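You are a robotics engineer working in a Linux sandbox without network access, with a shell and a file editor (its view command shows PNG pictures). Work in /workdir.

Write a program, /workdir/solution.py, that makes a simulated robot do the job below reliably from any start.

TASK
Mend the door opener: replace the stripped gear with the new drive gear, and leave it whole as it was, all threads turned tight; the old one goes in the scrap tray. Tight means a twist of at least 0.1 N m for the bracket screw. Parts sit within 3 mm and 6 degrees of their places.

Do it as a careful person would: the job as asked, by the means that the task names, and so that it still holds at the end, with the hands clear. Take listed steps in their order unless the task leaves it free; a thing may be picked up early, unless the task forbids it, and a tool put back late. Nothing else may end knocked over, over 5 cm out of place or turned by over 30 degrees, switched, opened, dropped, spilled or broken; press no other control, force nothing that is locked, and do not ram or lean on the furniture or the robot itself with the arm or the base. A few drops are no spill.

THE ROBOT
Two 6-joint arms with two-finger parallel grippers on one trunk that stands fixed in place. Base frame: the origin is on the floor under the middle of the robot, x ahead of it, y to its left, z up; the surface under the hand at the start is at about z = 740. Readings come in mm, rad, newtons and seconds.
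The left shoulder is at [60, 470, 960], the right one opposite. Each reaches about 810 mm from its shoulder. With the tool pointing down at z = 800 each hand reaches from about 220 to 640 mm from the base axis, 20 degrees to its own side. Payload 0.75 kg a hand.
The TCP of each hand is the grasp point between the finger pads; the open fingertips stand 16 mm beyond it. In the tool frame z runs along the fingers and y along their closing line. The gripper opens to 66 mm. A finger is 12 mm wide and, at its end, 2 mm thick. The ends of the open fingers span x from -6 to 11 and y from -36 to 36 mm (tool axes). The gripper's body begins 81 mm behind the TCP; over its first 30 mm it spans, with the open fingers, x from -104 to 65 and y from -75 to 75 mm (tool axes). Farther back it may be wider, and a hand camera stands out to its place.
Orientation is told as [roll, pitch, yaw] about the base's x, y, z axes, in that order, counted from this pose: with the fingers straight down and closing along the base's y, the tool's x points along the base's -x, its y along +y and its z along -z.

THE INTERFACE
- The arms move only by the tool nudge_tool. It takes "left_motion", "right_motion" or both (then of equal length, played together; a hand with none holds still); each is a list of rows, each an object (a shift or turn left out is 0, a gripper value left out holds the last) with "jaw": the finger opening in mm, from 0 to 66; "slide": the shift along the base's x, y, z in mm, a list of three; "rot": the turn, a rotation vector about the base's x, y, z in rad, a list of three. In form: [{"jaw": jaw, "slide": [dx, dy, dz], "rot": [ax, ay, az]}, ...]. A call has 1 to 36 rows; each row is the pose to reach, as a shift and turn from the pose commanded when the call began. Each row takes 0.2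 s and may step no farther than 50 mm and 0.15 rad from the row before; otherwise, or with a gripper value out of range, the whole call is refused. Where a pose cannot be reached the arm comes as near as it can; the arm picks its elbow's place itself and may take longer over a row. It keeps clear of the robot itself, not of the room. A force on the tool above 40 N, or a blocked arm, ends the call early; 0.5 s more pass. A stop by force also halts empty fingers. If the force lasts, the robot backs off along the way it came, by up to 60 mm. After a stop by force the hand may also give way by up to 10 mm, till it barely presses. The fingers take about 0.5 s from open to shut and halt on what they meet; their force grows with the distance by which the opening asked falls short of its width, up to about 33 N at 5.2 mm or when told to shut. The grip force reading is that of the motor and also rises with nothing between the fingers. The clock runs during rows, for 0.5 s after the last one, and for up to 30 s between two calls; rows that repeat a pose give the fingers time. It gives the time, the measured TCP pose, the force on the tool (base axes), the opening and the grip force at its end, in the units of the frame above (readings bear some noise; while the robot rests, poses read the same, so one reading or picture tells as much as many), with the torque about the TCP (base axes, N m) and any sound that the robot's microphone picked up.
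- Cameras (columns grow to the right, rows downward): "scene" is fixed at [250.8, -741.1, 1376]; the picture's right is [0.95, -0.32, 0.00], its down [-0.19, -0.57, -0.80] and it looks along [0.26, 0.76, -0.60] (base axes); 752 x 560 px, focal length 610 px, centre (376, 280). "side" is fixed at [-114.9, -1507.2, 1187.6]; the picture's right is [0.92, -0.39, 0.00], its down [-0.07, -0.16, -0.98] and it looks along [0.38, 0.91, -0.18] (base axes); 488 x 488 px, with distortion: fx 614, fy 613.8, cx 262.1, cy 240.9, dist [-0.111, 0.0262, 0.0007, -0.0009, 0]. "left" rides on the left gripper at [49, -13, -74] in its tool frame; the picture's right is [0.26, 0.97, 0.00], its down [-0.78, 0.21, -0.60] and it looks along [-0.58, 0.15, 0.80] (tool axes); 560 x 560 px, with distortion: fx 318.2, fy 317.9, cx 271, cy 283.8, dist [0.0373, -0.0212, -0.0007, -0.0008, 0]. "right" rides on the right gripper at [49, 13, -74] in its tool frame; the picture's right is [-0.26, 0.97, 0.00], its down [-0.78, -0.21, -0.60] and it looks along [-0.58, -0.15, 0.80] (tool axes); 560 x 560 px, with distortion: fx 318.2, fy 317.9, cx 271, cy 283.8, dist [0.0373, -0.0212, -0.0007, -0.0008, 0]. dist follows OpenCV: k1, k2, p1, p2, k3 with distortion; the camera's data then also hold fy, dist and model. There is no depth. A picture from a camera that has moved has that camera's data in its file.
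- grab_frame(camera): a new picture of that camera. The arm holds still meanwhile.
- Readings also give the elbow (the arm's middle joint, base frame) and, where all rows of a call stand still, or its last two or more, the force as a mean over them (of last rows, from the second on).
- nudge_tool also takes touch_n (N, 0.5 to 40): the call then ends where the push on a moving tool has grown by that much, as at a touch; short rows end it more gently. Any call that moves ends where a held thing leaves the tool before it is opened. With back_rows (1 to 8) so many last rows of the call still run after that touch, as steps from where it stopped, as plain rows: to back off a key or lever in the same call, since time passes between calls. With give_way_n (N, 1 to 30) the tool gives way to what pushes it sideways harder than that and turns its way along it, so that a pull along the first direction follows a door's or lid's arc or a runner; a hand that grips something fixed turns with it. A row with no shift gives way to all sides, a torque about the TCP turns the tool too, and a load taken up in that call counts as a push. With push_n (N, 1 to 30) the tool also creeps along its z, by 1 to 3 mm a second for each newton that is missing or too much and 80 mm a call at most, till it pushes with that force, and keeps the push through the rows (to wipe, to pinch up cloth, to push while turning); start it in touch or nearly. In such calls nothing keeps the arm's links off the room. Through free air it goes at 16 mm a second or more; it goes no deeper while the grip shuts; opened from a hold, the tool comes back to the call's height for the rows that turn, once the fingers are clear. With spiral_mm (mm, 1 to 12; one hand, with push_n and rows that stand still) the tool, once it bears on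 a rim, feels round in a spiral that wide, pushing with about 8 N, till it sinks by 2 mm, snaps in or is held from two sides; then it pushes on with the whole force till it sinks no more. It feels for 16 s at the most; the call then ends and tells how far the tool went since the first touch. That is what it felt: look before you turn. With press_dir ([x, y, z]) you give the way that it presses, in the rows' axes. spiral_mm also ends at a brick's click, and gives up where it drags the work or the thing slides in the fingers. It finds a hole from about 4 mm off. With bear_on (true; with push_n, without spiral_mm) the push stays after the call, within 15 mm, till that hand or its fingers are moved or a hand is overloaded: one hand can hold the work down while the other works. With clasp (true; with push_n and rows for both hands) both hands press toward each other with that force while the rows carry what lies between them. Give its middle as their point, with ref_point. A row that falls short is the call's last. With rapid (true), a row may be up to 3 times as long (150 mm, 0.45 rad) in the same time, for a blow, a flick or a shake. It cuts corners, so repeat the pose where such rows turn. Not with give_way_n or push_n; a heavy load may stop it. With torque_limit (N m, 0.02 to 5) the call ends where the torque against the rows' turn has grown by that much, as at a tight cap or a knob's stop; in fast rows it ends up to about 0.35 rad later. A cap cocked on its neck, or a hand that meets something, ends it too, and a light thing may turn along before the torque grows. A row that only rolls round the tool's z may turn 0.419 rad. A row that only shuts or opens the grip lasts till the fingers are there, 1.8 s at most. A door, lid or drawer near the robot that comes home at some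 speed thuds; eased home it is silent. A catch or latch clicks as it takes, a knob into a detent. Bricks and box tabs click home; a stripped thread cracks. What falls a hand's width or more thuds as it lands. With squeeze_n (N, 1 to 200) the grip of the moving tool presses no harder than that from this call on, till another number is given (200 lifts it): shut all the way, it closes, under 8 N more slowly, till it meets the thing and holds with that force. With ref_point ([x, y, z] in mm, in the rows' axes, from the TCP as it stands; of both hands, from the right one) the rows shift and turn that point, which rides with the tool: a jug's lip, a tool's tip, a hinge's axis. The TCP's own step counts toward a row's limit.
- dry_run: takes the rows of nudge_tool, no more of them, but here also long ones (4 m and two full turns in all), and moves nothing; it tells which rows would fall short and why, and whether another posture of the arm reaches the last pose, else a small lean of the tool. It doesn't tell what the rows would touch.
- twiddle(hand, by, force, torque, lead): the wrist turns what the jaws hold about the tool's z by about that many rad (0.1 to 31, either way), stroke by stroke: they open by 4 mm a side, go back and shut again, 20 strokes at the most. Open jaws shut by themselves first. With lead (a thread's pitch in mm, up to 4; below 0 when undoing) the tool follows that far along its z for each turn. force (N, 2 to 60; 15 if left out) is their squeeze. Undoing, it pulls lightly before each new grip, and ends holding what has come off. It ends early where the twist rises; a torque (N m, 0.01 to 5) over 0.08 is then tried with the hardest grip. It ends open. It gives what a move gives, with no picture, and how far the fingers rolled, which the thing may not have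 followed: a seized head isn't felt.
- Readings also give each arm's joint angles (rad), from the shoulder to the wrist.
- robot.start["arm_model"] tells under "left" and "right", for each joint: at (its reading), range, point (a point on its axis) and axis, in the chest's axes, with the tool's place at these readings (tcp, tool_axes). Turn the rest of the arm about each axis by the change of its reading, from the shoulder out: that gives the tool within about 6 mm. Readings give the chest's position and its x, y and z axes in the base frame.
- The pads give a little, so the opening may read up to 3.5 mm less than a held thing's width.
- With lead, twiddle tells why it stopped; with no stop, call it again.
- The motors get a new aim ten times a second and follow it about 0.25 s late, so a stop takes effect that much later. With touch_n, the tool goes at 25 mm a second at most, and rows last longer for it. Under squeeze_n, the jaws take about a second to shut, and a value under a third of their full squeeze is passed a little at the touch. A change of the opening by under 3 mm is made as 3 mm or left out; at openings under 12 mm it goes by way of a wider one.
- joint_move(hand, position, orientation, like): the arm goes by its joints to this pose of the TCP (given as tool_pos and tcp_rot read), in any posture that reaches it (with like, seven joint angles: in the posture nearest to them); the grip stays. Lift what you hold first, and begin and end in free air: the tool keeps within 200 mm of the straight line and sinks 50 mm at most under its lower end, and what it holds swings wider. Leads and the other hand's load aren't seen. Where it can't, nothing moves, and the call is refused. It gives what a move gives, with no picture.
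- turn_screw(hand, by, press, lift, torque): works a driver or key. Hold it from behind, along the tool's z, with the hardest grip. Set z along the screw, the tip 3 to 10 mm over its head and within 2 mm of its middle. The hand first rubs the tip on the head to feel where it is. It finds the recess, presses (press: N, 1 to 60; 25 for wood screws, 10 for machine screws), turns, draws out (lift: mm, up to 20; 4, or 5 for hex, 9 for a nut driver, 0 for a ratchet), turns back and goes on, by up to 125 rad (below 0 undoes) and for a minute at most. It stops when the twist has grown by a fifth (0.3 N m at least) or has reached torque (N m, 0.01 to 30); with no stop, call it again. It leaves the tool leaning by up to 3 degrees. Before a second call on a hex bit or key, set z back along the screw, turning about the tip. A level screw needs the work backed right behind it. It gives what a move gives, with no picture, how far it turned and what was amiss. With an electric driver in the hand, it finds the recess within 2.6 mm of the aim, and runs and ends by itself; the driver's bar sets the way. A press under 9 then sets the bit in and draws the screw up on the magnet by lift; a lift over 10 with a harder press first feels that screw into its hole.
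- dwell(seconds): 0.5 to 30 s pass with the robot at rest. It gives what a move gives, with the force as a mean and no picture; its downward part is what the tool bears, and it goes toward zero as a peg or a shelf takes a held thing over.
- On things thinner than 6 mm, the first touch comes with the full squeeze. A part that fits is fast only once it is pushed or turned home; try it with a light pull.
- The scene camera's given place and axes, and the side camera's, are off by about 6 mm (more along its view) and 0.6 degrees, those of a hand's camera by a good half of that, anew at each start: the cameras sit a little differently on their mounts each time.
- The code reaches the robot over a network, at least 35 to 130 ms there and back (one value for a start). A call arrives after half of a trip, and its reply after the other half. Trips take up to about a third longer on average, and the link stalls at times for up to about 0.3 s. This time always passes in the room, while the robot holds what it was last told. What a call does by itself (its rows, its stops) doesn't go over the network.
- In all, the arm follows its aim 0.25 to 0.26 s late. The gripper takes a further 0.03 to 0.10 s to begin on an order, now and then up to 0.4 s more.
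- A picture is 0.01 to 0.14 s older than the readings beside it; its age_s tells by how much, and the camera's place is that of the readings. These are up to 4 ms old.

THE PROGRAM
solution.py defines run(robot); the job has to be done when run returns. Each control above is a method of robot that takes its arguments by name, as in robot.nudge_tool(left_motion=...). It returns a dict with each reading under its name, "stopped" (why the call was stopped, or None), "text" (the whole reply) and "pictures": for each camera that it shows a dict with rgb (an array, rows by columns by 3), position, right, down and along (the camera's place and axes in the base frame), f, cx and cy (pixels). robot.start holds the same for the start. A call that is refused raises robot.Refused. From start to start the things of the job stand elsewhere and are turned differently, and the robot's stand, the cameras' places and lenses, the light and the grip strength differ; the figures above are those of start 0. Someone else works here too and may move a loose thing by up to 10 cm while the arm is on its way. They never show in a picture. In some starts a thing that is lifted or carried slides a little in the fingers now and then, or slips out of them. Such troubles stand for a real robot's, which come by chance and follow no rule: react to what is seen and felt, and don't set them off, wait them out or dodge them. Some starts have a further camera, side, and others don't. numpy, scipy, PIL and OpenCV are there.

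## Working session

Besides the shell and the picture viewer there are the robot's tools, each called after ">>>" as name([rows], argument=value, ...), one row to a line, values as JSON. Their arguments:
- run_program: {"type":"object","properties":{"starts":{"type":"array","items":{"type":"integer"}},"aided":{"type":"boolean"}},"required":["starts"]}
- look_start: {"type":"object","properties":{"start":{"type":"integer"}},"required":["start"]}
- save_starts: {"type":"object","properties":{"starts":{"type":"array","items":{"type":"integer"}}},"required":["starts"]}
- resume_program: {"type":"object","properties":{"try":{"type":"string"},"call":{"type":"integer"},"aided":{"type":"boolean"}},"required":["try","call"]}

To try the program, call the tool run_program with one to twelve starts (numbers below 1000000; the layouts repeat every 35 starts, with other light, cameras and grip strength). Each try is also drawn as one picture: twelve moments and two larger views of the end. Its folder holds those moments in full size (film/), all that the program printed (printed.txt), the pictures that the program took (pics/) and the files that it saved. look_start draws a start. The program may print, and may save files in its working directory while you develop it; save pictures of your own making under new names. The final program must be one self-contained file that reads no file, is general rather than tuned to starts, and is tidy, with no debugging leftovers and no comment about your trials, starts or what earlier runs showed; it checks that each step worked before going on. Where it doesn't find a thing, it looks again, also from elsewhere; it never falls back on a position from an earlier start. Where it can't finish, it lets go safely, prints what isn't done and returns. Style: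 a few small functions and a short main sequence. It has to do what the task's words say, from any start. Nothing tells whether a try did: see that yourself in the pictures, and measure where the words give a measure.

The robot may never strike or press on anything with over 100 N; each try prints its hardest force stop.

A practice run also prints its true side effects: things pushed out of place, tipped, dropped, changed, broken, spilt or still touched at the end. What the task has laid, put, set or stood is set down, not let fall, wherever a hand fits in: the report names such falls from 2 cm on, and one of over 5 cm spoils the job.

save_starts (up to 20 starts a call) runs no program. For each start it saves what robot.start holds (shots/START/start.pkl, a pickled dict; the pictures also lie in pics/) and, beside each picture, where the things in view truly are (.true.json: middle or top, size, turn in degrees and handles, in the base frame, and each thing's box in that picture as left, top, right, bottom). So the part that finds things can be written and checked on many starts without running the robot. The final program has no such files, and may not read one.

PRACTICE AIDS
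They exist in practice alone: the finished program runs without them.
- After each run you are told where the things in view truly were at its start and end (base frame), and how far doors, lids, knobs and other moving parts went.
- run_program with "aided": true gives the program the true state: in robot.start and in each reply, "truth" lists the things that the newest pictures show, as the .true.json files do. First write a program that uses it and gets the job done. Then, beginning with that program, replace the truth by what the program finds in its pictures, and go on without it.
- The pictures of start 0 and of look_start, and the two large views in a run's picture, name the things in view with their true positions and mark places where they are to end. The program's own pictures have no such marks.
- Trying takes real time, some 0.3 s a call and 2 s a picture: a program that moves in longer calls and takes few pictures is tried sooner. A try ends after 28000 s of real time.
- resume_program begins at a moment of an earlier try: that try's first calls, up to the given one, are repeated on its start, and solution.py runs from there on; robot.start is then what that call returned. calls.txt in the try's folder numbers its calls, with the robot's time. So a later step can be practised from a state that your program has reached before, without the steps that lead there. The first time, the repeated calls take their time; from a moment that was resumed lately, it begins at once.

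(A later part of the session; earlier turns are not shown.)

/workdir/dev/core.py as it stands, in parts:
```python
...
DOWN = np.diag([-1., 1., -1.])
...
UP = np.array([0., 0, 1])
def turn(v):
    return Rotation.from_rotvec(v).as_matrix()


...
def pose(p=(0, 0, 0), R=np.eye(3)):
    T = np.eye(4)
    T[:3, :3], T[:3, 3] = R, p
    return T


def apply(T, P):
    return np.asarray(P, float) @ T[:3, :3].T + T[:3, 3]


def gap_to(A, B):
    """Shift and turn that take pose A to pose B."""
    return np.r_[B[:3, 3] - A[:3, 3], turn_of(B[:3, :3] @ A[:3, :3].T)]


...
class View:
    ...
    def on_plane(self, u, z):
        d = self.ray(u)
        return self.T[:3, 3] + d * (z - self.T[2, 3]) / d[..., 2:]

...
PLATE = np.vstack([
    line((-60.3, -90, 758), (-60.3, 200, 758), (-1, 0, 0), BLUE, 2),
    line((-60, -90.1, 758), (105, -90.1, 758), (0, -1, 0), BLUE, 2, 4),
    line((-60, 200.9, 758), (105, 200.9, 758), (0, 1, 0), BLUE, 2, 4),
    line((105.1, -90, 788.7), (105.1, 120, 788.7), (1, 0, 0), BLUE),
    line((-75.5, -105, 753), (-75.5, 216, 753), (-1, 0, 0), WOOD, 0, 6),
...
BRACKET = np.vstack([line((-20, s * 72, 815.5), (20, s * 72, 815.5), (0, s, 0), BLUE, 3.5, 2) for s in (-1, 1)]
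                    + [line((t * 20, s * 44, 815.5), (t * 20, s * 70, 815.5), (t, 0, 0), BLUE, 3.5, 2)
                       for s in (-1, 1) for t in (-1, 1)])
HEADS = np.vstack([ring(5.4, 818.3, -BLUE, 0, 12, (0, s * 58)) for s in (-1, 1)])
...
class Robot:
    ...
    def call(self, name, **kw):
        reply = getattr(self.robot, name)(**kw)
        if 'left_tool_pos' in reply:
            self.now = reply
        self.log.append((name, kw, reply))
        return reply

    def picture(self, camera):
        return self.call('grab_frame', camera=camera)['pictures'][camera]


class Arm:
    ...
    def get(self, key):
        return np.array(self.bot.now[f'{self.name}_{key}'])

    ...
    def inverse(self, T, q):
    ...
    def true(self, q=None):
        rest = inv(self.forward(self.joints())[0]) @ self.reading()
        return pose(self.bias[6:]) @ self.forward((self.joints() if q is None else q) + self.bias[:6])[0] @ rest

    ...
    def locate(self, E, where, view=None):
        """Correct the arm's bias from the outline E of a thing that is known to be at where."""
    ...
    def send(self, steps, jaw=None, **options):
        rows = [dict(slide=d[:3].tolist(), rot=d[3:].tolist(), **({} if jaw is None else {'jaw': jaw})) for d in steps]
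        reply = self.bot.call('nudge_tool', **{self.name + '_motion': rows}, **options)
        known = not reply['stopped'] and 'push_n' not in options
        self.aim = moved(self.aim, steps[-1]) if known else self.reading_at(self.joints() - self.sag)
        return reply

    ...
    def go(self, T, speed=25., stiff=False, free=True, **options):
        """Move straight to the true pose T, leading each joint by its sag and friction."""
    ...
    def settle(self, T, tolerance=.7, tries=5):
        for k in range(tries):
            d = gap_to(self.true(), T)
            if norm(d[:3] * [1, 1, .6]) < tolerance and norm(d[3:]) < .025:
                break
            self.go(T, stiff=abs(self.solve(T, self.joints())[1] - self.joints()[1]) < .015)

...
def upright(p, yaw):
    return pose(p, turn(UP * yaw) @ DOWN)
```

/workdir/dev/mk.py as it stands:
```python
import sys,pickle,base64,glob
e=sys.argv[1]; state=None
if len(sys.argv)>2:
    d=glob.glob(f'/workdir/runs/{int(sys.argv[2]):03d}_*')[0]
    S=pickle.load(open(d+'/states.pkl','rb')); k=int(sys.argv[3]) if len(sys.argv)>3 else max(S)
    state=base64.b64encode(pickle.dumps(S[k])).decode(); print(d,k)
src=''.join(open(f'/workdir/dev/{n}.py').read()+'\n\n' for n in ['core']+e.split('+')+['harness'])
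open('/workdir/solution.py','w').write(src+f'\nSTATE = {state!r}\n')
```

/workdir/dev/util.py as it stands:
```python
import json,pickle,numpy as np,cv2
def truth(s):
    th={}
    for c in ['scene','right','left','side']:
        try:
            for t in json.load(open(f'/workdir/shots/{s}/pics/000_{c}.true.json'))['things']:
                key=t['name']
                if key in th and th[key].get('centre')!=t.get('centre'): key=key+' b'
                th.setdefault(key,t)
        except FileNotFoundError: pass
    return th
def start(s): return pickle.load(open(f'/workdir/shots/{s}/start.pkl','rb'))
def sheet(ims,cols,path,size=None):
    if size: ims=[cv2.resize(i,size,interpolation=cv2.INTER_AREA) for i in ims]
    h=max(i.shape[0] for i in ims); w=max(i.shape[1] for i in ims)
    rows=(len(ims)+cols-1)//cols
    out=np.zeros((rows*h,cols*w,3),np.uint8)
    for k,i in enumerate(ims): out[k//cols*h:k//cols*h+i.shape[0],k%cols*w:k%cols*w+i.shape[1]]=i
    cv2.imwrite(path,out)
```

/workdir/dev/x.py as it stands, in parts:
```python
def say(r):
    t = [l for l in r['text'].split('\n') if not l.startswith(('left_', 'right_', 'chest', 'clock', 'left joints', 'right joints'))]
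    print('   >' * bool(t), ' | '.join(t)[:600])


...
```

```bash
cd /workdir/dev; cat e10.py e11.py e12.py e13.py; cat ../runs/023_start5/printed.txt | tail -40; ls ../runs/023_start5/pics; tail -20 ../runs/023_start5/calls.txt | cut -c1-220
```

```text
def main(bot, L, R):
    L.go(upright([280, 330, 1030], 0))
    bot.call('joint_move', hand='right', position=[400, -60, 900], orientation=[0, 0, .9])
    C = upright([400, -60, 900], .9)
    out = []
    rest = lambda: inv(R.forward(R.joints())[0]) @ R.reading()
    q = R.inverse(C @ inv(rest()), R.joints()); r0 = inv(R.forward(q)[0]) @ C
    for j, step, n in ((4, .002, 10), (3, .002, 8), (2, .003, 12), (0, .002, 8), (1, .005, 10)):
        for s in [1] * n + [-1] * (2 * n) + [1] * n:
            q = q + np.eye(6)[j] * step * s
            C2 = R.forward(q)[0] @ r0
            d = gap_to(C, C2); C = C2
            bot.call('nudge_tool', right_motion=[dict(slide=d[:3].tolist(), rot=d[3:].tolist())] * 3)
            out.append((j, q.copy(), R.joints(), C, R.reading(), R.get('ft_force'), R.get('moment')))
    pickle.dump(out, open('out.pkl', 'wb'))
def main(bot, L, R):
    c = np.array([400., -40, 0]); W = pose(c)
    E = np.vstack([PLATE, BRACKET, HEADS])
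    L.sync(); R.sync()
    L.go(upright([280, 330, 1030], 0))
    R.go(upright(c + [-20, 0, 980], 0))
    R.calibrate()
    R.locate(E, W)
    for z, P, low in ((863, (320, -60, 0), 761.5), (850, (320, -170, 0), 765.5)):
        R.jaw(40)
        reach(R, upright(c + [0, 0, z], .9), E, W); R.show()
        R.jaw(0, 3, squeeze_n=15)
        say(R.go(upright(c + [0, 0, 900], .9), speed=6, free=False))
        P = np.array([305, P[1], 0.])
        R.go(upright(P + [0, 0, 900], .9)); R.go(upright(P + [0, 0, low + 15], .9))
        R.go(upright(P + [0, 0, low - 2], .9), speed=4, free=False); R.show()
        R.jaw(40); R.go(upright(P + [0, 0, 900], .9)); seen(R, 'cap', 'spro')
    R.jaw(20, squeeze_n=200)
    reach(R, upright(c + [0, -58, 833], .9), E, W); R.show()
    bot.mark('at screw')
    for k in range(4):
        r = R.roll(2.8 - R.joints()[5], jaw=18, wait=2); R.show('open ')
        R.jaw(0, 3); R.show('shut ')
        r = R.roll(-2.8 - R.joints()[5]); R.show('turn '); say(r)
        seen(R, 'bracket screw')
def main(bot, L, R):
    def at(h):
        x = R.true()[:3, 0]
        return upright(c + [0, 0, h], np.arctan2(-x[1], -x[0]))
    def yaw():
        return [t['yaw'] for t in bot.call('grab_frame', camera='right')['truth'] if t['name'] == 'bracket screw' and abs(t['centre'][1] - c[1]) < 20]
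    def curve(n, step):
        q = R.joints()[5]; print(yaw())
        for k in range(n):
            m = []
            for j in range(6):
                R.send([np.r_[0, 0, 0, R.aim[:3, 2] * step]] * 2); m.append((R.get('moment')[2], gap_to(R.reading(), R.aim)[3:] @ R.aim[:3, 2]))
            print('%.0f' % np.degrees(R.joints()[5] - q), np.mean(m, 0).round(4).tolist(), yaw(), R.get('ft_force')[2])
    c = np.array([400., 18, 0])
    curve(14, .012)
    c = np.array([400., -98, 0])
    R.jaw(21, 1); R.go(raised(R.true(), 60)); R.sync(); R.go(at(880)); R.roll(.3 - R.joints()[5])
    R.locate(np.vstack([PLATE, BRACKET, HEADS]), pose([400, -40, 0]))
    R.go(at(845)); R.settle(at(845)); R.go(at(833), speed=5, free=False); R.settle(at(832.8), 1); R.show(); R.jaw(0, 3); R.show()
    curve(10, -.012)
def main(bot, L, R):
    R.aim = R.reading_at(R.joints() - R.sag)
    c = np.array([400., -40, 0]); W = pose(c); E = np.vstack([PLATE, BRACKET, HEADS])
    R.jaw(60, squeeze_n=200); R.go(raised(R.true(), 60)); R.sync(); R.roll(0 - R.joints()[5])
    R.go(upright([400, -150, 1010], .9)); R.locate(E, W)
    lean = turn([-.068, .016, 0])
    T = pose([424.8, -331.3, 895], lean @ turn(UP * .1) @ DOWN)
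    R.go(T @ pose([0, 0, -100])); R.go(T, speed=10); R.settle(T); R.jaw(0, 3); R.show()
    R.go(T @ pose([0, 0, -100]), speed=10); things(bot, 'driver'); R.show()
    T = upright([400, -98, 975], .9)
    R.go(raised(T, 25)); R.locate(E, W); R.settle(raised(T, 25)); things(bot, 'driver')
    R.go(T, speed=5); R.settle(T); R.show(); R.view(); things(bot, 'driver', 'bracket screw'); bot.picture('side')
    bot.mark('tip over')
    r = bot.call('turn_screw', hand='right', by=3., press=10, lift=4, torque=.2); say(r); R.show(); R.view(); things(bot, 'driver', 'bracket screw')
  locate right d [ 0.51  0.09 -0.4 ] [ 0.04 -0.03 -0.06] good 0.96 sd [0.63 0.47 0.56]
 t 451.3 true [ 424.5  -330.85  895.72] tilt [-0.91 -4.09] F [5.6 2.8 0. ] M [-0.05  0.19 -0.03] gap 26.9 26.4 stop None
   * {'name': 'cross screwdriver', 'centre': [424.0, -328.0, 948.0], 'yaw': -107.0, 'tilt': 87, 'foot_top_z': [844.0, 1051.0], 'handles': [[425.0, -324.0, 1004.0]]}
 t 454.7 true [ 424.72 -324.06  995.05] tilt [-1.06 -3.8 ] F [ 1.9  0.8 -5.1] M [ 0.06 -0.22 -0.01] gap 26.8 26.0 stop None
  locate right d [-0.19 -0.08 -0.05] [-0.01  0.06 -0.04] good 0.89 sd [0.46 0.4  0.58]
   * {'name': 'cross screwdriver', 'centre': [400.0, -99.0, 953.0], 'yaw': 116.0, 'tilt': 90, 'foot_top_z': [851.0, 1055.0], 'handles': [[400.0, -99.0, 1010.0]]}
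 t 466.3 true [400.34 -97.53 975.56] tilt [0.16 0.01] F [3.  3.2 1.2] M [0.02 0.02 0.01] gap 26.8 26.1 stop None
   * {'name': 'bracket screw', 'centre': [400.0, 18.0, 811.0], 'yaw': -89.0, 'tilt': 0, 'foot_top_z': [802.0, 820.0]}
   * {'name': 'bracket screw', 'centre': [400.0, -98.0, 811.0], 'yaw': 86.0, 'tilt': 0, 'foot_top_z': [802.0, 820.0]}
   * {'name': 'cross screwdriver', 'centre': [400.0, -99.0, 928.0], 'yaw': 116.0, 'tilt': 90, 'foot_top_z': [826.0, 1030.0], 'handles': [[400.0, -99.0, 984.0]]}
## call 276 tip over
   > turned: 0.0 | stopped: the bit has slid off the head
 t 493.6 true [ 390.31 -108.43  950.63] tilt [24.81 -7.58] F [-0.5 -1.9 -4.7] M [ 0.12 -0.15  0.1 ] gap 26.9 25.8 stop the bit has slid off the head
   * {'name': 'bracket screw', 'centre': [400.0, 18.0, 811.0], 'yaw': -89.0, 'tilt': 0, 'foot_top_z': [802.0, 820.0]}
   * {'name': 'bracket screw', 'centre': [400.0, -98.0, 811.0], 'yaw': 86.0, 'tilt': 0, 'foot_top_z': [802.0, 820.0]}
   * {'name': 'cross screwdriver', 'centre': [402.0, -114.0, 905.0], 'yaw': -21.0, 'tilt': 86, 'foot_top_z': [802.0, 1009.0], 'handles': [[388.0, -109.0, 960.0]]}
## call 279 end
296_right.json
296_right.png
302_right.json
302_right.png
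312_scene.json
312_scene.png
314_right.json
314_right.png
317_scene.json
317_scene.png
322_right.json
322_right.png
323_scene.json
323_scene.png
324_side.json
324_side.png
327_right.json
327_right.png
328_scene.json
328_scene.png
260 448.8 s nudge_tool
261 449.9 s nudge_tool
262 451.3 s nudge_tool
263 454.7 s nudge_tool
264 454.8 s grab_frame
265 458.3 s nudge_tool
266 458.4 s grab_frame
267 459.4 s nudge_tool
268 460.4 s nudge_tool
269 460.6 s grab_frame
270 463.2 s nudge_tool
271 464.2 s nudge_tool
272 465.2 s nudge_tool
273 466.3 s nudge_tool
274 466.4 s grab_frame
275 466.5 s grab_frame
276 466.6 s grab_frame
277 493.6 s turn_screw
278 493.7 s grab_frame
279 493.8 s grab_frame
```

View /workdir/start0/pics/000_scene.png

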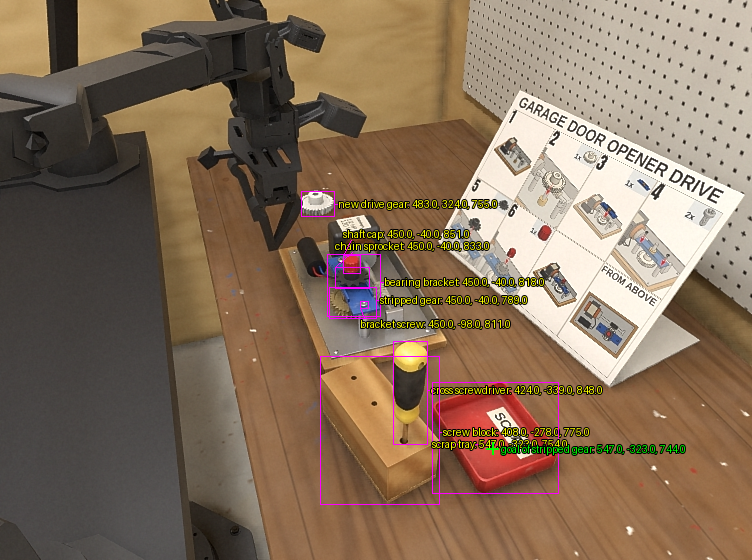

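```bash
cd /workdir/dev; python3 - <<'E'
import cv2
from util import sheet
ims=[cv2.imread(f'/workdir/runs/023_start5/pics/{k}_right.png') for k in (314,322,327)]
sheet(ims,3,'a.png')
E
```

```text
(no output)
```

View /workdir/dev/a.png

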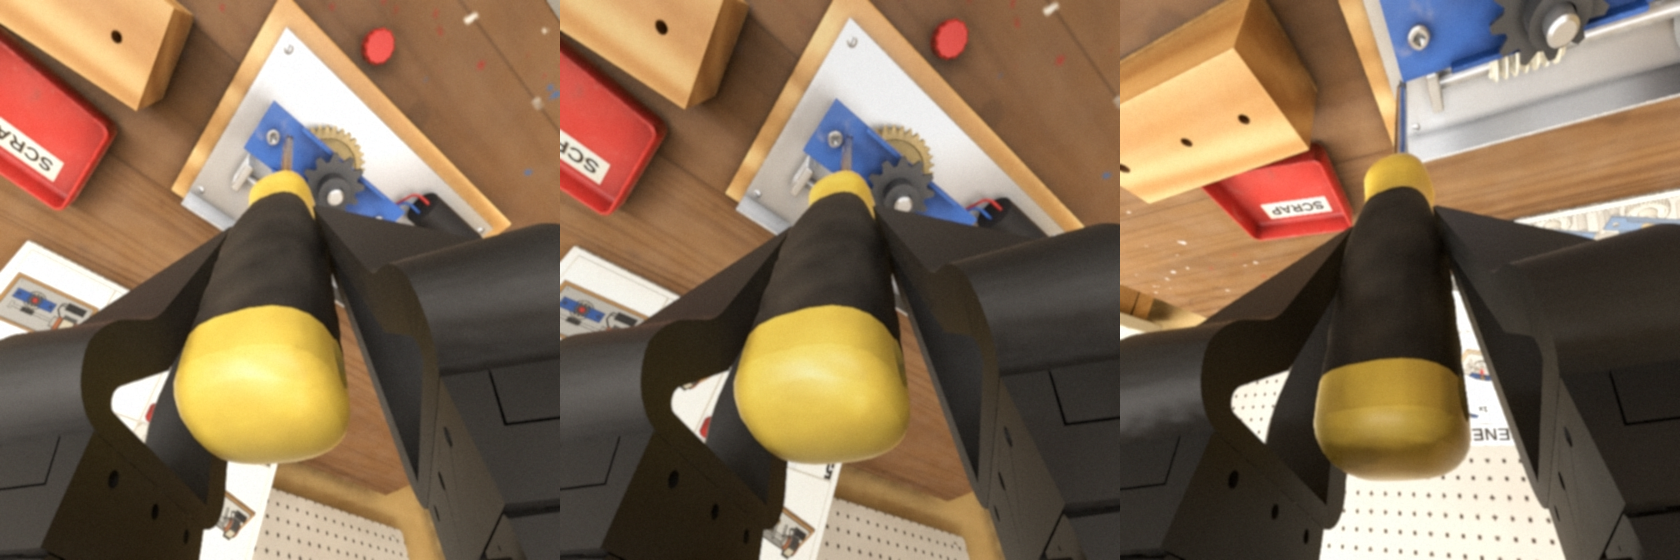

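```bash
cd /workdir/dev; cat > k2.py <<'E'
from core import *
from util import truth, start
class B: pass
def arms(s):
    st=start(s); b=B(); b.now=st
    return [Arm(b,n,st) for n in ('left','right')]
def tilted(p,yaw,pitch):
    return pose(p, turn(UP*yaw)@turn([0,-pitch,0])@DOWN)
if __name__=='__main__':
  print(tilted([0,0,0],0,1.)[:3,:3])
  for s in range(35):
    th=truth(s); L,R=arms(s)
    d=th['cross screwdriver']; h=np.array(d['handles'][0],float); b=th['screw block']; c=np.array(th['shaft cap']['centre'],float)
    v=h-R.shoulder; az=np.arctan2(v[1],v[0])
    out=[]
    for da in (0,.5,1.0):
        T=tilted(h,az+da,np.radians(60)); q=R.inverse(T,np.array([-az*0,0,1.5,0,.5,0]))
        out.append(None if q is None else q.round(1))
    print(s,h[:2],'dist %.0f az %.0f'%(norm(v[:2]),np.degrees(az)),'blk',b['centre'][:2],b['yaw'],c[:2],*out)
E
python3 k2.py
```

```text
[[-0.54  0.    0.84]
 [ 0.    1.    0.  ]
 [-0.84  0.   -0.54]]
0 [ 424. -335.] dist 388 az 20 blk [408.0, -278.0] -78.0 [450. -40.] [ 0.4 -0.   2.6  0.  -0.5 -0. ] [ 0.   0.1  2.5  1.9  0.7 -2.5] [-0.1  0.3  2.2  1.3  1.1 -2.3]
1 [ 458. -360.] dist 413 az 15 blk [437.0, -304.0] -73.0 [450. -90.] [ 0.3  0.1  2.5 -0.  -0.5 -0. ] [-0.   0.1  2.4  1.9  0.7 -2.4] [-0.2  0.3  2.1  1.3  1.1 -2.3]
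2 [ 334. -283.] dist 332 az 34 blk [346.0, -225.0] -106.0 [450.  60.] [ 0.6 -0.2  2.8  3.1  0.5 -3.1] [ 0.2 -0.1  2.7  1.8  0.8 -2.5] [ 0.1  0.1  2.4  1.3  1.1 -2.4]
3 [ 352. -183.] dist 409 az 45 blk [334.0, -126.0] -77.0 [450.  60.] [ 0.8  0.   2.5  3.1  0.5 -3.1] [ 0.5  0.1  2.4  1.9  0.7 -2.5] [ 0.3  0.3  2.1  1.3  1.1 -2.3]
4 [ 317. -282.] dist 318 az 36 blk [323.0, -224.0] -100.0 [350.  60.] [ 0.6 -0.2  2.8  3.1  0.5 -3.1] [ 0.2 -0.1  2.7  1.8  0.8 -2.5] [ 0.1  0.1  2.4  1.2  1.2 -2.5]
5 [ 425. -331.] dist 391 az 21 blk [418.0, -272.0] -87.0 [400. -40.] [ 0.4  0.   2.6  0.  -0.5 -0. ] [ 0.   0.1  2.5  1.9  0.7 -2.5] [-0.1  0.3  2.2  1.3  1.1 -2.3]
6 [ 296. -317.] dist 281 az 33 blk [299.0, -258.0] -96.0 [400.  10.] [ 0.6 -0.3  2.9  3.1  0.5 -3.1] [ 0.  -0.2  2.8  1.7  0.9 -2.5] [-0.1  0.   2.5  1.2  1.2 -2.5]
7 [ 345. -401.] dist 293 az 14 blk [330.0, -343.0] -79.0 [450. -40.] [ 0.2 -0.3  2.9  3.1  0.5 -3.1] [-0.3 -0.1  2.8  1.8  0.9 -2.5] [-0.4  0.1  2.5  1.2  1.2 -2.5]
8 [ 342. -224.] dist 374 az 41 blk [351.0, -165.0] -103.0 [450.  60.] [ 0.7 -0.   2.6  3.1  0.5 -3.1] [ 0.4  0.   2.5  1.9  0.8 -2.5] [ 0.2  0.2  2.2  1.3  1.1 -2.4]
9 [ 319. -340.] dist 290 az 27 blk [315.0, -280.0] -90.0 [400. -40.] [ 0.5 -0.3  2.9  3.1  0.5 -3.1] [-0.1 -0.2  2.8  1.7  0.9 -2.5] [-0.2  0.1  2.5  1.2  1.2 -2.5]
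10 [ 337. -331.] dist 310 az 27 blk [337.0, -271.0] -94.0 [400.  10.] [ 0.5 -0.2  2.9  3.1  0.5 -3.1] [-0.  -0.1  2.7  1.8  0.8 -2.5] [-0.1  0.1  2.4  1.2  1.2 -2.5]
11 [ 354. -442.] dist 295 az 5 blk [373.0, -386.0] -112.0 [450. -90.] [ 0.1 -0.3  2.9  0.  -0.5 -0. ] [-0.4 -0.1  2.8  1.8  0.9 -2.5] [-0.5  0.1  2.5  1.2  1.2 -2.5]
12 [ 343. -285.] dist 338 az 33 blk [352.0, -227.0] -102.0 [350.  60.] [ 0.6 -0.1  2.8  3.1  0.5 -3.1] [ 0.2 -0.   2.6  1.8  0.8 -2.5] [ 0.   0.2  2.3  1.3  1.1 -2.4]
13 [ 334. -260.] dist 345 az 37 blk [320.0, -202.0] -80.0 [350.  60.] [ 0.7 -0.1  2.7  3.1  0.5 -3.1] [ 0.3 -0.   2.6  1.9  0.8 -2.5] [ 0.1  0.2  2.3  1.3  1.1 -2.4]
14 [ 332. -306.] dist 318 az 31 blk [329.0, -247.0] -91.0 [450.  60.] [ 0.5 -0.2  2.8  3.1  0.5 -3.1] [ 0.1 -0.1  2.7  1.8  0.8 -2.5] [-0.   0.1  2.4  1.2  1.2 -2.5]
15 [ 404. -313.] dist 378 az 25 blk [386.0, -256.0] -76.0 [400.  60.] [ 0.4 -0.   2.6  3.1  0.5 -3.1] [ 0.1  0.1  2.5  1.9  0.7 -2.5] [-0.   0.2  2.2  1.3  1.1 -2.4]
16 [ 327. -300.] dist 317 az 32 blk [313.0, -242.0] -81.0 [400.  10.] [ 0.6 -0.2  2.8  3.1  0.5 -3.1] [ 0.1 -0.1  2.7  1.8  0.8 -2.5] [-0.   0.1  2.4  1.2  1.2 -2.5]
17 [ 365. -318.] dist 341 az 26 blk [388.0, -264.0] -117.0 [400.  60.] [ 0.5 -0.1  2.8  3.1  0.5 -3.1] [ 0.  -0.   2.6  1.8  0.8 -2.5] [-0.1  0.2  2.3  1.3  1.1 -2.4]
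18 [ 328. -350.] dist 294 az 24 blk [343.0, -293.0] -109.0 [400.  10.] [ 0.4 -0.3  2.9  3.1  0.5 -3.1] [-0.1 -0.1  2.8  1.8  0.9 -2.5] [-0.2  0.1  2.5  1.2  1.2 -2.5]
19 [ 447. -211.] dist 466 az 34 blk [428.0, -154.0] -76.0 [450.  60.] [ 0.6  0.2  2.3 -0.  -0.4 -0. ] [ 0.3  0.3  2.2  1.8  0.7 -2.3] [ 0.2  0.4  1.9  1.3  1.1 -2.2]
20 [ 357. -321.] dist 332 az 27 blk [343.0, -264.0] -81.0 [450. -40.] [ 0.5 -0.2  2.8  3.1  0.5 -3.1] [ 0.  -0.   2.7  1.8  0.8 -2.5] [-0.1  0.1  2.4  1.3  1.1 -2.4]
21 [ 320. -377.] dist 276 az 20 blk [335.0, -319.0] -108.0 [400.  10.] [ 0.3 -0.4  3.   3.1  0.5 -3.1] [-0.2 -0.2  2.8  1.7  0.9 -2.5] [-0.3  0.   2.5  1.2  1.2 -2.5]
22 [ 383. -496.] dist 324 az -5 blk [349.0, -447.0] -60.0 [ 450. -140.] [-0.1 -0.2  2.8  0.  -0.5 -0. ] [-0.5 -0.1  2.7  1.8  0.8 -2.5] [-0.6  0.1  2.4  1.3  1.1 -2.5]
23 [ 326. -299.] dist 316 az 33 blk [325.0, -240.0] -93.0 [350. -40.] [ 0.6 -0.2  2.8  3.1  0.5 -3.1] [ 0.1 -0.1  2.7  1.8  0.8 -2.5] [-0.   0.1  2.4  1.2  1.2 -2.5]
24 [ 350. -303.] dist 335 az 30 blk [321.0, -252.0] -65.0 [400. -40.] [ 0.5 -0.2  2.8  3.1  0.5 -3.1] [ 0.1 -0.   2.6  1.8  0.8 -2.5] [-0.   0.2  2.4  1.3  1.1 -2.4]
25 [ 309. -373.] dist 267 az 21 blk [326.0, -316.0] -111.0 [350. -90.] [ 0.4 -0.4  3.   3.1  0.5 -3.1] [-0.3 -0.2  2.8  1.7  0.9 -2.5] [-0.3  0.   2.6  1.2  1.2 -2.5]
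26 [ 399. -361.] dist 356 az 18 blk [397.0, -301.0] -92.0 [450.  10.] [ 0.3 -0.1  2.7 -0.  -0.5 -0. ] [-0.1  0.   2.6  1.9  0.8 -2.5] [-0.2  0.2  2.3  1.3  1.1 -2.4]
27 [ 323. -381.] dist 278 az 19 blk [329.0, -322.0] -100.0 [350. -40.] [ 0.3 -0.4  3.   3.1  0.5 -3.1] [-0.3 -0.2  2.8  1.7  0.9 -2.5] [-0.3  0.   2.5  1.2  1.2 -2.5]
28 [ 423. -416.] dist 367 az 8 blk [393.0, -365.0] -63.0 [450. -40.] [ 0.1 -0.1  2.7 -0.  -0.5 -0. ] [-0.2  0.   2.5  1.9  0.8 -2.5] [-0.3  0.2  2.3  1.3  1.1 -2.4]
29 [ 303. -292.] dist 301 az 36 blk [300.0, -233.0] -90.0 [400.  10.] [ 0.6 -0.3  2.9  3.1  0.5 -3.1] [ 0.1 -0.1  2.7  1.8  0.8 -2.5] [ 0.   0.1  2.5  1.2  1.2 -2.5]
30 [ 382. -376.] dist 335 az 16 blk [346.0, -329.0] -56.0 [400. -40.] [ 0.3 -0.1  2.8 -0.  -0.5 -0. ] [-0.1 -0.   2.6  1.8  0.8 -2.5] [-0.3  0.2  2.4  1.3  1.1 -2.4]
31 [ 320. -322.] dist 299 az 30 blk [307.0, -265.0] -81.0 [400.  10.] [ 0.5 -0.3  2.9  3.1  0.5 -3.1] [ 0.  -0.1  2.8  1.8  0.8 -2.5] [-0.1  0.1  2.5  1.2  1.2 -2.5]
32 [ 351. -232.] dist 376 az 39 blk [360.0, -173.0] -103.0 [450.  60.] [ 0.7 -0.   2.6  3.1  0.5 -3.1] [ 0.3  0.1  2.5  1.9  0.8 -2.5] [ 0.2  0.2  2.2  1.3  1.1 -2.4]
33 [ 383. -230.] dist 402 az 37 blk [349.0, -182.0] -58.0 [450.  60.] [ 0.6  0.   2.5  3.1  0.5 -3.1] [ 0.3  0.1  2.4  1.9  0.7 -2.5] [ 0.2  0.3  2.1  1.3  1.1 -2.3]
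34 [ 388. -307.] dist 367 az 26 blk [357.0, -257.0] -62.0 [450.  60.] [ 0.5 -0.1  2.7  3.1  0.5 -3.1] [ 0.1  0.   2.5  1.9  0.8 -2.5] [-0.   0.2  2.3  1.3  1.1 -2.4]
```

```bash
cd /workdir/dev; python3 - <<'E'
import cv2
from util import sheet
ims=[cv2.resize(cv2.imread(f'/workdir/runs/023_start5/pics/{k}_right.png')[70:210,215:355],None,fx=4,fy=4,interpolation=cv2.INTER_CUBIC) for k in (314,322,327)]
sheet(ims,3,'a.png')
E
```

```text
(no output)
```

View /workdir/dev/a.png

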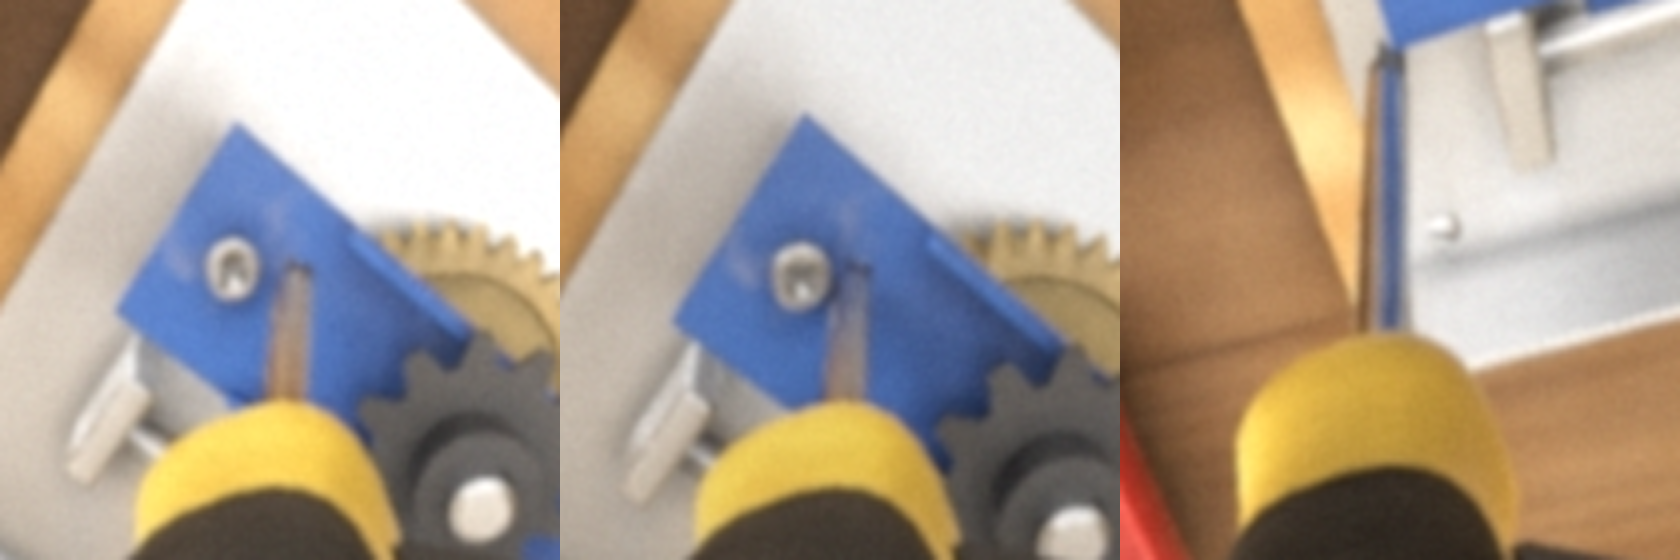

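```bash
cd /workdir/dev; cat > e14.py <<'E'
def main(bot, L, R):
    c = np.array([400., -40, 0]); W = pose(c); E = np.vstack([PLATE, BRACKET, HEADS])
    head = c + [0, -58, 820]
    v = View(bot.picture('right'), R.mount)
    tip = v.on_plane(np.array([290., 136.5]), 149.5); print('tip', tip)
    a = tip / norm(tip)
    k = np.cross(UP, a)
    G = pose(tip, turn(k))           # driver frame in tool
    def yaw():
        return [t['yaw'] for t in bot.call('grab_frame', camera='right')['truth'] if t['name'] == 'bracket screw' and abs(t['centre'][1] - head[1]) < 20]
    def at(h, y): return upright(head + [0, 0, h], y) @ inv(G)
    def show(tag):
        T = R.true() @ G
        print(tag, 'tip', T[:3, 3] - head, 'F', R.get('ft_force'), 'M', R.get('moment'), 'gap', R.get('finger_gap'), bot.now['stopped'], yaw())
    R.go(at(8, .9)); R.locate(E, W); R.settle(at(6, .9)); show('over')
    for h in (2, -2, -5, -8):
        R.go(at(h, .9), free=False); show(h)
    for k in range(4):
        R.send([np.r_[0, 0, -4, 0, 0, 0]] * 2); show('press')
        if R.get('ft_force')[2] > 9: break
    bot.mark('pressed')
    for k in range(22):
        A = R.aim @ G
        T = A @ pose(R=turn(UP * .1)) @ inv(G)
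        R.send([gap_to(R.aim, T) * s for s in (.5, 1, 1)]); show(k)
E
python3 mk.py x+e14 23 276
```

```text
/workdir/runs/023_start5 276
```

>>> resume_program(try="023_start5", call=276, aided=true)

```text
start 5: the program ran to its end; ended at 508 s after 63 calls; force stops 0; side effects: opn driver is still touched; picture: runs/024_start5/film.png
truly, at the start (base frame, mm): new drive gear middle [399.0, 272.0, 755.0], turned -113.0 degrees; bearing bracket middle [400.0, -40.0, 818.0], turned -90.0 degrees; chain sprocket middle [400.0, -40.0, 833.0], turned -90.0 degrees; bracket screw middle [400.0, 18.0, 811.0], turned -90.0 degrees; bracket screw middle [400.0, -98.0, 811.0], turned -90.0 degrees; shaft cap middle [400.0, -40.0, 851.0], turned -90.0 degrees; stripped gear middle [400.0, -40.0, 789.0], turned -90.0 degrees; scrap tray inside top [538.0, -281.0, 744.0], turned -7.0 degrees; cross screwdriver middle [424.0, -335.0, 848.0], turned -105.0 degrees; screw block middle [418.0, -272.0, 775.0], turned -87.0 degrees; scrap tray middle [538.0, -281.0, 754.0], turned -97.0 degrees
truly, at the end (base frame, mm): new drive gear middle [399.0, 272.0, 755.0], turned -113.0 degrees; bearing bracket middle [400.0, -40.0, 818.0], turned -90.0 degrees; chain sprocket middle [400.0, -39.0, 833.0], turned -87.0 degrees; bracket screw middle [400.0, -98.0, 811.0], turned 40.0 degrees; shaft cap middle [305.0, -61.0, 748.0], turned -91.0 degrees; stripped gear middle [400.0, -40.0, 789.0], turned -90.0 degrees; scrap tray inside top [538.0, -281.0, 744.0], turned -7.0 degrees; cross screwdriver middle [395.0, -96.0, 919.0], turned -118.0 degrees; screw block middle [418.0, -272.0, 775.0], turned -87.0 degrees; scrap tray middle [538.0, -281.0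, 754.0], turned -97.0 degrees; leaflet middle [774.0, -42.0, 873.0], turned -91.0 degrees
]
over tip [-0.46 -2.98  4.79] F [-2.3 -3.  -3.5] M [ 0.13 -0.1   0.03] gap 26.8 None [86.0]
2 tip [0.36 0.61 1.77] F [7.8 9.8 1.2] M [-0.19  0.08  0.02] gap 26.8 None [86.0]
-2 tip [-0.76  1.53 -2.34] F [5.7 8.3 3.1] M [-0.23  0.31 -0.03] gap 26.8 None [86.0]
-5 tip [-0.23  2.28 -2.46] F [0.8 2.3 4.8] M [-0.03  0.3  -0.01] gap 26.8 None [86.0]
-8 tip [ 0.46  3.66 -2.4 ] F [1.5 2.2 9.1] M [-0.06  0.24  0.01] gap 26.8 None [86.0]
press tip [ 2.11  5.55 -2.66] F [ 3.   5.3 13.9] M [-0.21  0.4   0.  ] gap 26.8 None [86.0]
## call 295 pressed
0 tip [ 3.16  6.19 -2.73] F [-4.6 -4.8  9.5] M [0.25 0.06 0.01] gap 26.8 None [86.0]
1 tip [ 3.53  5.83 -2.79] F [-4.3 -3.3  8.1] M [ 0.26 -0.06  0.  ] gap 26.8 None [86.0]
2 tip [ 4.33  5.86 -2.83] F [-0.6 -0.1 11.1] M [0.2  0.02 0.01] gap 26.8 None [86.0]
3 tip [ 4.62  4.91 -2.76] F [-2.2 -2.4 11.3] M [0.16 0.04 0.03] gap 26.8 None [86.0]
4 tip [ 4.74  4.19 -2.8 ] F [-2.7 -3.3  8.7] M [ 0.29 -0.2   0.06] gap 26.8 None [86.0]
5 tip [ 4.7   3.74 -2.54] F [-3.4 -5.   9.9] M [ 0.05 -0.24  0.03] gap 26.8 None [86.0]
6 tip [ 5.14  3.26 -2.47] F [-4.9 -5.3 10.2] M [ 0.   -0.01  0.02] gap 26.8 None [86.0]
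7 tip [ 5.75  3.09 -2.61] F [-5.1 -4.1  8.9] M [ 0.07 -0.07  0.02] gap 26.8 None [86.0]
8 tip [ 6.31  2.77 -2.56] F [-3.4 -4.3  7.7] M [ 0.2  -0.28 -0.01] gap 26.8 None [86.0]
9 tip [ 7.11  2.1  -3.  ] F [-1.2 -3.   8.7] M [ 0.14 -0.27 -0.05] gap 26.8 None [86.0]
10 tip [ 6.99  1.59 -3.44] F [-1.6 -2.  10.4] M [-0.12  0.07  0.03] gap 26.8 None [86.0]
11 tip [ 7.33  0.99 -3.41] F [-1.6 -2.8 11.1] M [-0.09 -0.08  0.07] gap 26.8 None [86.0]
12 tip [ 6.87  0.37 -3.65] F [-2.3 -3.4  9.4] M [-0.01 -0.17  0.23] gap 26.8 None [82.0]
13 tip [ 6.55  0.42 -3.71] F [ 0.  -1.9 10.3] M [-0.16 -0.14  0.28] gap 26.7 None [77.0]
14 tip [ 5.14  0.69 -3.67] F [-0.8 -2.6 10.5] M [-0.04 -0.02  0.37] gap 26.7 None [72.0]
15 tip [ 4.46  1.46 -3.74] F [-5.4 -5.7  8. ] M [-0.03 -0.15  0.42] gap 26.7 None [68.0]
16 tip [ 3.42  2.46 -4.  ] F [-2.4 -2.4  8.4] M [-0.01 -0.11  0.45] gap 26.7 None [63.0]
17 tip [ 2.14  3.49 -3.88] F [ 1.7  1.  11.9] M [-0.23  0.06  0.53] gap 26.7 None [58.0]
18 tip [ 1.81  3.97 -3.97] F [-0.4 -0.1  9.7] M [-0.05 -0.08  0.53] gap 26.7 None [53.0]
19 tip [ 0.96  5.24 -4.07] F [-2.1 -2.5  7.3] M [ 0.09 -0.19  0.68] gap 26.7 None [49.0]
20 tip [ 0.63  5.39 -4.16] F [ 2.   2.7 12.5] M [-0.2   0.03  0.74] gap 26.7 None [44.0]
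21 tip [ 0.22  8.   -4.49] F [ 1.9  2.5 12. ] M [-0.19  0.02  0.73] gap 26.9 None [40.0]
## call 339 end
```

```bash
cd /workdir/dev; cat > e15.py <<'E'
def main(bot, L, R):
    c = np.array([400., -40, 0]); W = pose(c); E = np.vstack([PLATE, BRACKET, HEADS])
    head = c + [0, -58, 820]
    v = View(bot.picture('right'), R.mount)
    tip = v.on_plane(np.array([290., 136.5]), 149.5); print('tip', tip)
    a = tip / norm(tip)
    G = pose(tip, turn(np.cross(UP, a)))           # driver frame in tool
    def yaw():
        return [t['yaw'] for t in bot.call('grab_frame', camera='right')['truth'] if t['name'] == 'bracket screw' and abs(t['centre'][1] - head[1]) < 20]
    rad = (head - R.shoulder) * [1, 1, 0]; rad /= norm(rad)
    lean = turn(np.cross(UP, -rad) * np.radians(24))
    def at(h, y): return pose(head, lean) @ upright([0, 0, h], y) @ inv(G)
    def show(tag):
        T = R.true() @ G
        print(tag, 'tip', T[:3, 3] - head, 'F %.1f' % (-R.get('ft_force') @ T[:3, 2]), 'M %.2f' % (R.get('moment') @ R.true()[:3, 2]), 'gap', R.get('finger_gap'), bot.now['stopped'], yaw())
    R.go(at(12, .9), speed=10); R.locate(E, W); R.settle(at(6, .9)); R.locate(E, W); R.settle(at(5, .9)); show('over')
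    for h in (1, -3, -6):
        R.go(at(h, .9), free=False); show(h)
    for k in range(4):
        R.send([np.r_[lean @ [0, 0, -4], 0, 0, 0]] * 2); show('press')
        if -R.get('ft_force') @ R.true()[:3, 2] > 9: break
    bot.mark('pressed')
    for k in range(22):
        A = R.aim @ G
        T = A @ pose(R=turn(UP * .1)) @ inv(G)
        r = R.send([gap_to(R.aim, T) * s for s in (.5, 1, 1)]); say(r); show(k)
        if R.get('moment') @ R.true()[:3, 2] < -.6: break
    bot.picture('side')
E
python3 mk.py x+e15 23 276
```

```text
/workdir/runs/023_start5 276
```

>>> resume_program(try="023_start5", call=276, aided=true)

```text
start 5: the program ran to its end; ended at 515 s after 68 calls; force stops 0; side effects: opn driver is still touched; picture: runs/025_start5/film.png
truly, at the start (base frame, mm): new drive gear middle [399.0, 272.0, 755.0], turned -113.0 degrees; bearing bracket middle [400.0, -40.0, 818.0], turned -90.0 degrees; chain sprocket middle [400.0, -40.0, 833.0], turned -90.0 degrees; bracket screw middle [400.0, 18.0, 811.0], turned -90.0 degrees; bracket screw middle [400.0, -98.0, 811.0], turned -90.0 degrees; shaft cap middle [400.0, -40.0, 851.0], turned -90.0 degrees; stripped gear middle [400.0, -40.0, 789.0], turned -90.0 degrees; scrap tray inside top [538.0, -281.0, 744.0], turned -7.0 degrees; cross screwdriver middle [424.0, -335.0, 848.0], turned -105.0 degrees; screw block middle [418.0, -272.0, 775.0], turned -87.0 degrees; scrap tray middle [538.0, -281.0, 754.0], turned -97.0 degrees
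truly, at the end (base frame, mm): new drive gear middle [399.0, 272.0, 755.0], turned -113.0 degrees; bearing bracket middle [400.0, -40.0, 818.0], turned -90.0 degrees; chain sprocket middle [400.0, -39.0, 833.0], turned -87.0 degrees; bracket screw middle [400.0, 18.0, 811.0], turned -89.0 degrees; bracket screw middle [400.0, -98.0, 811.0], turned 86.0 degrees; shaft cap middle [305.0, -61.0, 748.0], turned -91.0 degrees; stripped gear middle [400.0, -40.0, 789.0], turned -90.0 degrees; scrap tray inside top [538.0, -281.0, 744.0], turned -7.0 degrees; cross screwdriver middle [371.0, -126.0, 912.0], turned 53.0 degrees; screw block middle [418.0, -272.0, 775.0], turned -87.0 degrees; scrap tray middle [538.0, -281.0, 754.0], turned -97.0 degrees; leaflet middle [774.0, -42.0, 873.0], turned -91.0 degrees
tip [  1.4   10.92 149.5 ]
  locate right d [-0.55 -0.43 -0.2 ] [0.17 0.06 0.09] good 0.87 sd [0.55 0.4  0.47]
  locate right d [-0.05  0.09  0.02] [0.05 0.   0.02] good 0.85 sd [0.42 0.3  0.36]
over tip [-1.03  1.17  6.17] F -0.5 M -0.02 gap 26.8 None [86.0]
1 tip [-0.95 -1.4  -0.48] F 4.2 M -0.01 gap 26.8 None [86.0]
-3 tip [ 0.01  1.07 -1.8 ] F 8.5 M 0.04 gap 26.8 None [86.0]
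-6 tip [ 1.84  4.04 -0.22] F 15.3 M 0.01 gap 26.8 None [86.0]
press tip [4.18 7.42 1.3 ] F 19.5 M 0.03 gap 26.8 None [86.0]
## call 299 pressed
 
0 tip [5.49 8.35 1.88] F 17.4 M 0.05 gap 26.8 None [86.0]
 
1 tip [6.26 8.15 1.79] F 18.1 M 0.04 gap 26.8 None [86.0]
 
2 tip [7.3  7.51 2.12] F 16.6 M -0.01 gap 26.8 None [86.0]
 
3 tip [8.08 7.48 2.31] F 17.2 M -0.06 gap 26.8 None [86.0]
 
4 tip [8.43 6.18 2.12] F 12.9 M -0.01 gap 26.8 None [86.0]
 
5 tip [8.42 5.74 1.78] F 19.1 M 0.02 gap 26.8 None [86.0]
 
6 tip [9.08 5.   1.42] F 17.6 M -0.01 gap 26.7 None [86.0]
 
7 tip [9.03 4.44 1.36] F 15.8 M -0.04 gap 26.7 None [86.0]
 
8 tip [9.21 3.46 1.  ] F 17.0 M -0.08 gap 26.7 None [86.0]
 
9 tip [9.68 2.73 0.76] F 17.8 M -0.03 gap 26.7 None [86.0]
 
10 tip [9.88 2.09 0.49] F 18.8 M -0.06 gap 26.7 None [86.0]
 
11 tip [9.63 2.   0.28] F 16.4 M -0.11 gap 26.7 None [86.0]
 
12 tip [9.85 1.8  0.31] F 17.2 M -0.06 gap 26.7 None [86.0]
 
13 tip [8.73 2.11 0.09] F 17.3 M -0.07 gap 26.7 None [86.0]
 
14 tip [7.97 2.97 0.2 ] F 17.5 M -0.06 gap 26.7 None [86.0]
 
15 tip [6.9  3.81 0.1 ] F 16.6 M -0.04 gap 26.7 None [86.0]
 
16 tip [5.73 5.2  0.13] F 16.7 M -0.09 gap 26.5 None [86.0]
 
17 tip [5.41 5.52 0.  ] F 17.4 M -0.07 gap 26.5 None [86.0]
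 
18 tip [5.17 5.99 0.14] F 15.9 M -0.06 gap 26.5 None [86.0]
 
19 tip [ 5.52  5.7  -0.02] F 15.7 M -0.07 gap 26.5 None [86.0]
 
20 tip [5.82 5.9  0.08] F 16.6 M -0.08 gap 26.5 None [86.0]
 
21 tip [6.07 5.98 0.12] F 13.6 M -0.03 gap 26.5 None [86.0]
## call 344 end
```

```bash
cd /workdir/dev; cat > e16.py <<'E'
def main(bot, L, R):
    c = np.array([400., -40, 0]); W = pose(c); E = np.vstack([PLATE, BRACKET, HEADS])
    head = c + [0, -58, 820]
    def yaw():
        t = bot.call('grab_frame', camera='side')['truth']
        return [t['yaw'] for t in t if t['name'] == 'bracket screw' and abs(t['centre'][1] - head[1]) < 20]
    def frame():
        tip = apply(inv(R.true()), head - [0, 0, 3]); a = tip / norm(tip)
        return pose(tip, turn(np.cross(UP, a)))
    way = -1
    for lean in (19, 15, 11, 7):
        G = frame(); z = (R.true() @ G)[:3, 2]
        now = np.arccos(-z[2]); ax = np.cross(z, -UP); ax /= norm(ax)
        A = R.aim @ G; rot = ax * (now - np.radians(lean))
        R.send([gap_to(R.aim, pose(A[:3, 3], turn(rot * s) @ A[:3, :3]) @ inv(G)) for s in (.25, .5, .75, 1, 1)])
        bot.mark(lean)
        for k in range(6):
            G = frame(); A = R.aim @ G
            r = R.send([gap_to(R.aim, A @ pose(R=turn(UP * .33 * way * s)) @ inv(G)) for s in (.25, .5, .75, 1, 1)])
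            z = (R.true() @ G)[:3, 2]; M = R.get('moment') @ R.true()[:3, 2]
            print(lean, 'lean %.1f' % np.degrees(np.arccos(-z[2])), G[:3, 3], 'F %.1f' % (-R.get('ft_force') @ z), 'M %.2f' % M, yaw(), r['stopped'])
            if abs(M) > .4: break
        way = -way
E
python3 mk.py x+e16 25 344
```

```text
/workdir/runs/025_start5 344
```

>>> resume_program(try="025_start5", call=344, aided=true)

```text
start 5: the program ran to its end; ended at 559 s after 48 calls; force stops 0; side effects: opn driver is still touched; picture: runs/026_start5/film.png
truly, at the start (base frame, mm): new drive gear middle [399.0, 272.0, 755.0], turned -113.0 degrees; bearing bracket middle [400.0, -40.0, 818.0], turned -90.0 degrees; chain sprocket middle [400.0, -40.0, 833.0], turned -90.0 degrees; bracket screw middle [400.0, 18.0, 811.0], turned -90.0 degrees; bracket screw middle [400.0, -98.0, 811.0], turned -90.0 degrees; shaft cap middle [400.0, -40.0, 851.0], turned -90.0 degrees; stripped gear middle [400.0, -40.0, 789.0], turned -90.0 degrees; scrap tray inside top [538.0, -281.0, 744.0], turned -7.0 degrees; cross screwdriver middle [424.0, -335.0, 848.0], turned -105.0 degrees; screw block middle [418.0, -272.0, 775.0], turned -87.0 degrees; scrap tray middle [538.0, -281.0, 754.0], turned -97.0 degrees
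truly, at the end (base frame, mm): new drive gear middle [399.0, 272.0, 755.0], turned -113.0 degrees; bearing bracket middle [400.0, -40.0, 818.0], turned -90.0 degrees; chain sprocket middle [400.0, -39.0, 833.0], turned -87.0 degrees; bracket screw middle [400.0, 18.0, 811.0], turned -89.0 degrees; bracket screw middle [400.0, -98.0, 811.0], turned 72.0 degrees; shaft cap middle [305.0, -61.0, 748.0], turned -91.0 degrees; stripped gear middle [400.0, -40.0, 789.0], turned -90.0 degrees; scrap tray inside top [538.0, -281.0, 744.0], turned -7.0 degrees; cross screwdriver middle [387.0, -109.0, 918.0], turned 14.0 degrees; screw block middle [418.0, -272.0, 775.0], turned -87.0 degrees; scrap tray middle [538.0, -281.0, 754.0], turned -97.0 degrees; leaflet middle [774.0, -42.0, 873.0], turned -91.0 degrees
## call 345 19
19 lean 19.3 [ -4.22   3.09 149.39] F 9.9 M 0.05 [86.0] None
19 lean 19.0 [ -4.21   3.   149.36] F 15.7 M 0.08 [86.0] None
19 lean 19.1 [ -4.53   3.52 149.2 ] F 11.6 M 0.01 [86.0] None
19 lean 19.5 [ -5.05   3.92 149.05] F 14.1 M 0.02 [86.0] None
19 lean 19.3 [ -5.07   3.76 149.11] F 15.0 M 0.03 [86.0] None
19 lean 19.2 [ -5.18   4.12 149.09] F 15.4 M 0.00 [86.0] None
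## call 358 15
15 lean 15.0 [ -5.12   4.81 148.95] F 10.3 M -0.05 [86.0] None
15 lean 14.8 [ -5.89   4.41 148.96] F 9.5 M 0.02 [86.0] None
15 lean 14.9 [ -7.82   4.08 149.15] F 12.7 M -0.23 [85.0] None
15 lean 15.5 [ -7.66   4.61 148.09] F 12.1 M -0.44 [70.0] None
## call 367 11
11 lean 10.9 [-13.64   1.23 147.52] F 6.2 M 0.17 [78.0] None
11 lean 10.9 [-13.44   2.12 147.22] F 4.9 M 0.07 [97.0] None
11 lean 11.2 [-13.15   2.85 147.03] F 5.0 M 0.01 [118.0] None
11 lean 11.0 [-12.7    3.03 146.94] F 7.8 M 0.01 [138.0] None
11 lean 10.8 [-12.9    3.51 146.89] F 9.3 M 0.01 [157.0] None
11 lean 11.1 [-13.6    3.67 146.85] F 9.9 M 0.04 [175.0] None
## call 380 7
7 lean 7.3 [-15.13   3.92 146.82] F 7.3 M -0.03 [160.0] None
7 lean 7.5 [-16.05   3.51 146.6 ] F 5.7 M -0.05 [142.0] None
7 lean 7.6 [-16.72   3.16 146.59] F 10.8 M -0.05 [123.0] None
7 lean 7.6 [-16.96   3.06 146.52] F 11.4 M -0.06 [104.0] None
7 lean 7.7 [-16.92   2.96 146.42] F 11.5 M -0.13 [89.0] None
7 lean 7.8 [-17.16   2.92 146.29] F 10.6 M -0.33 [72.0] None
## call 392 end
```

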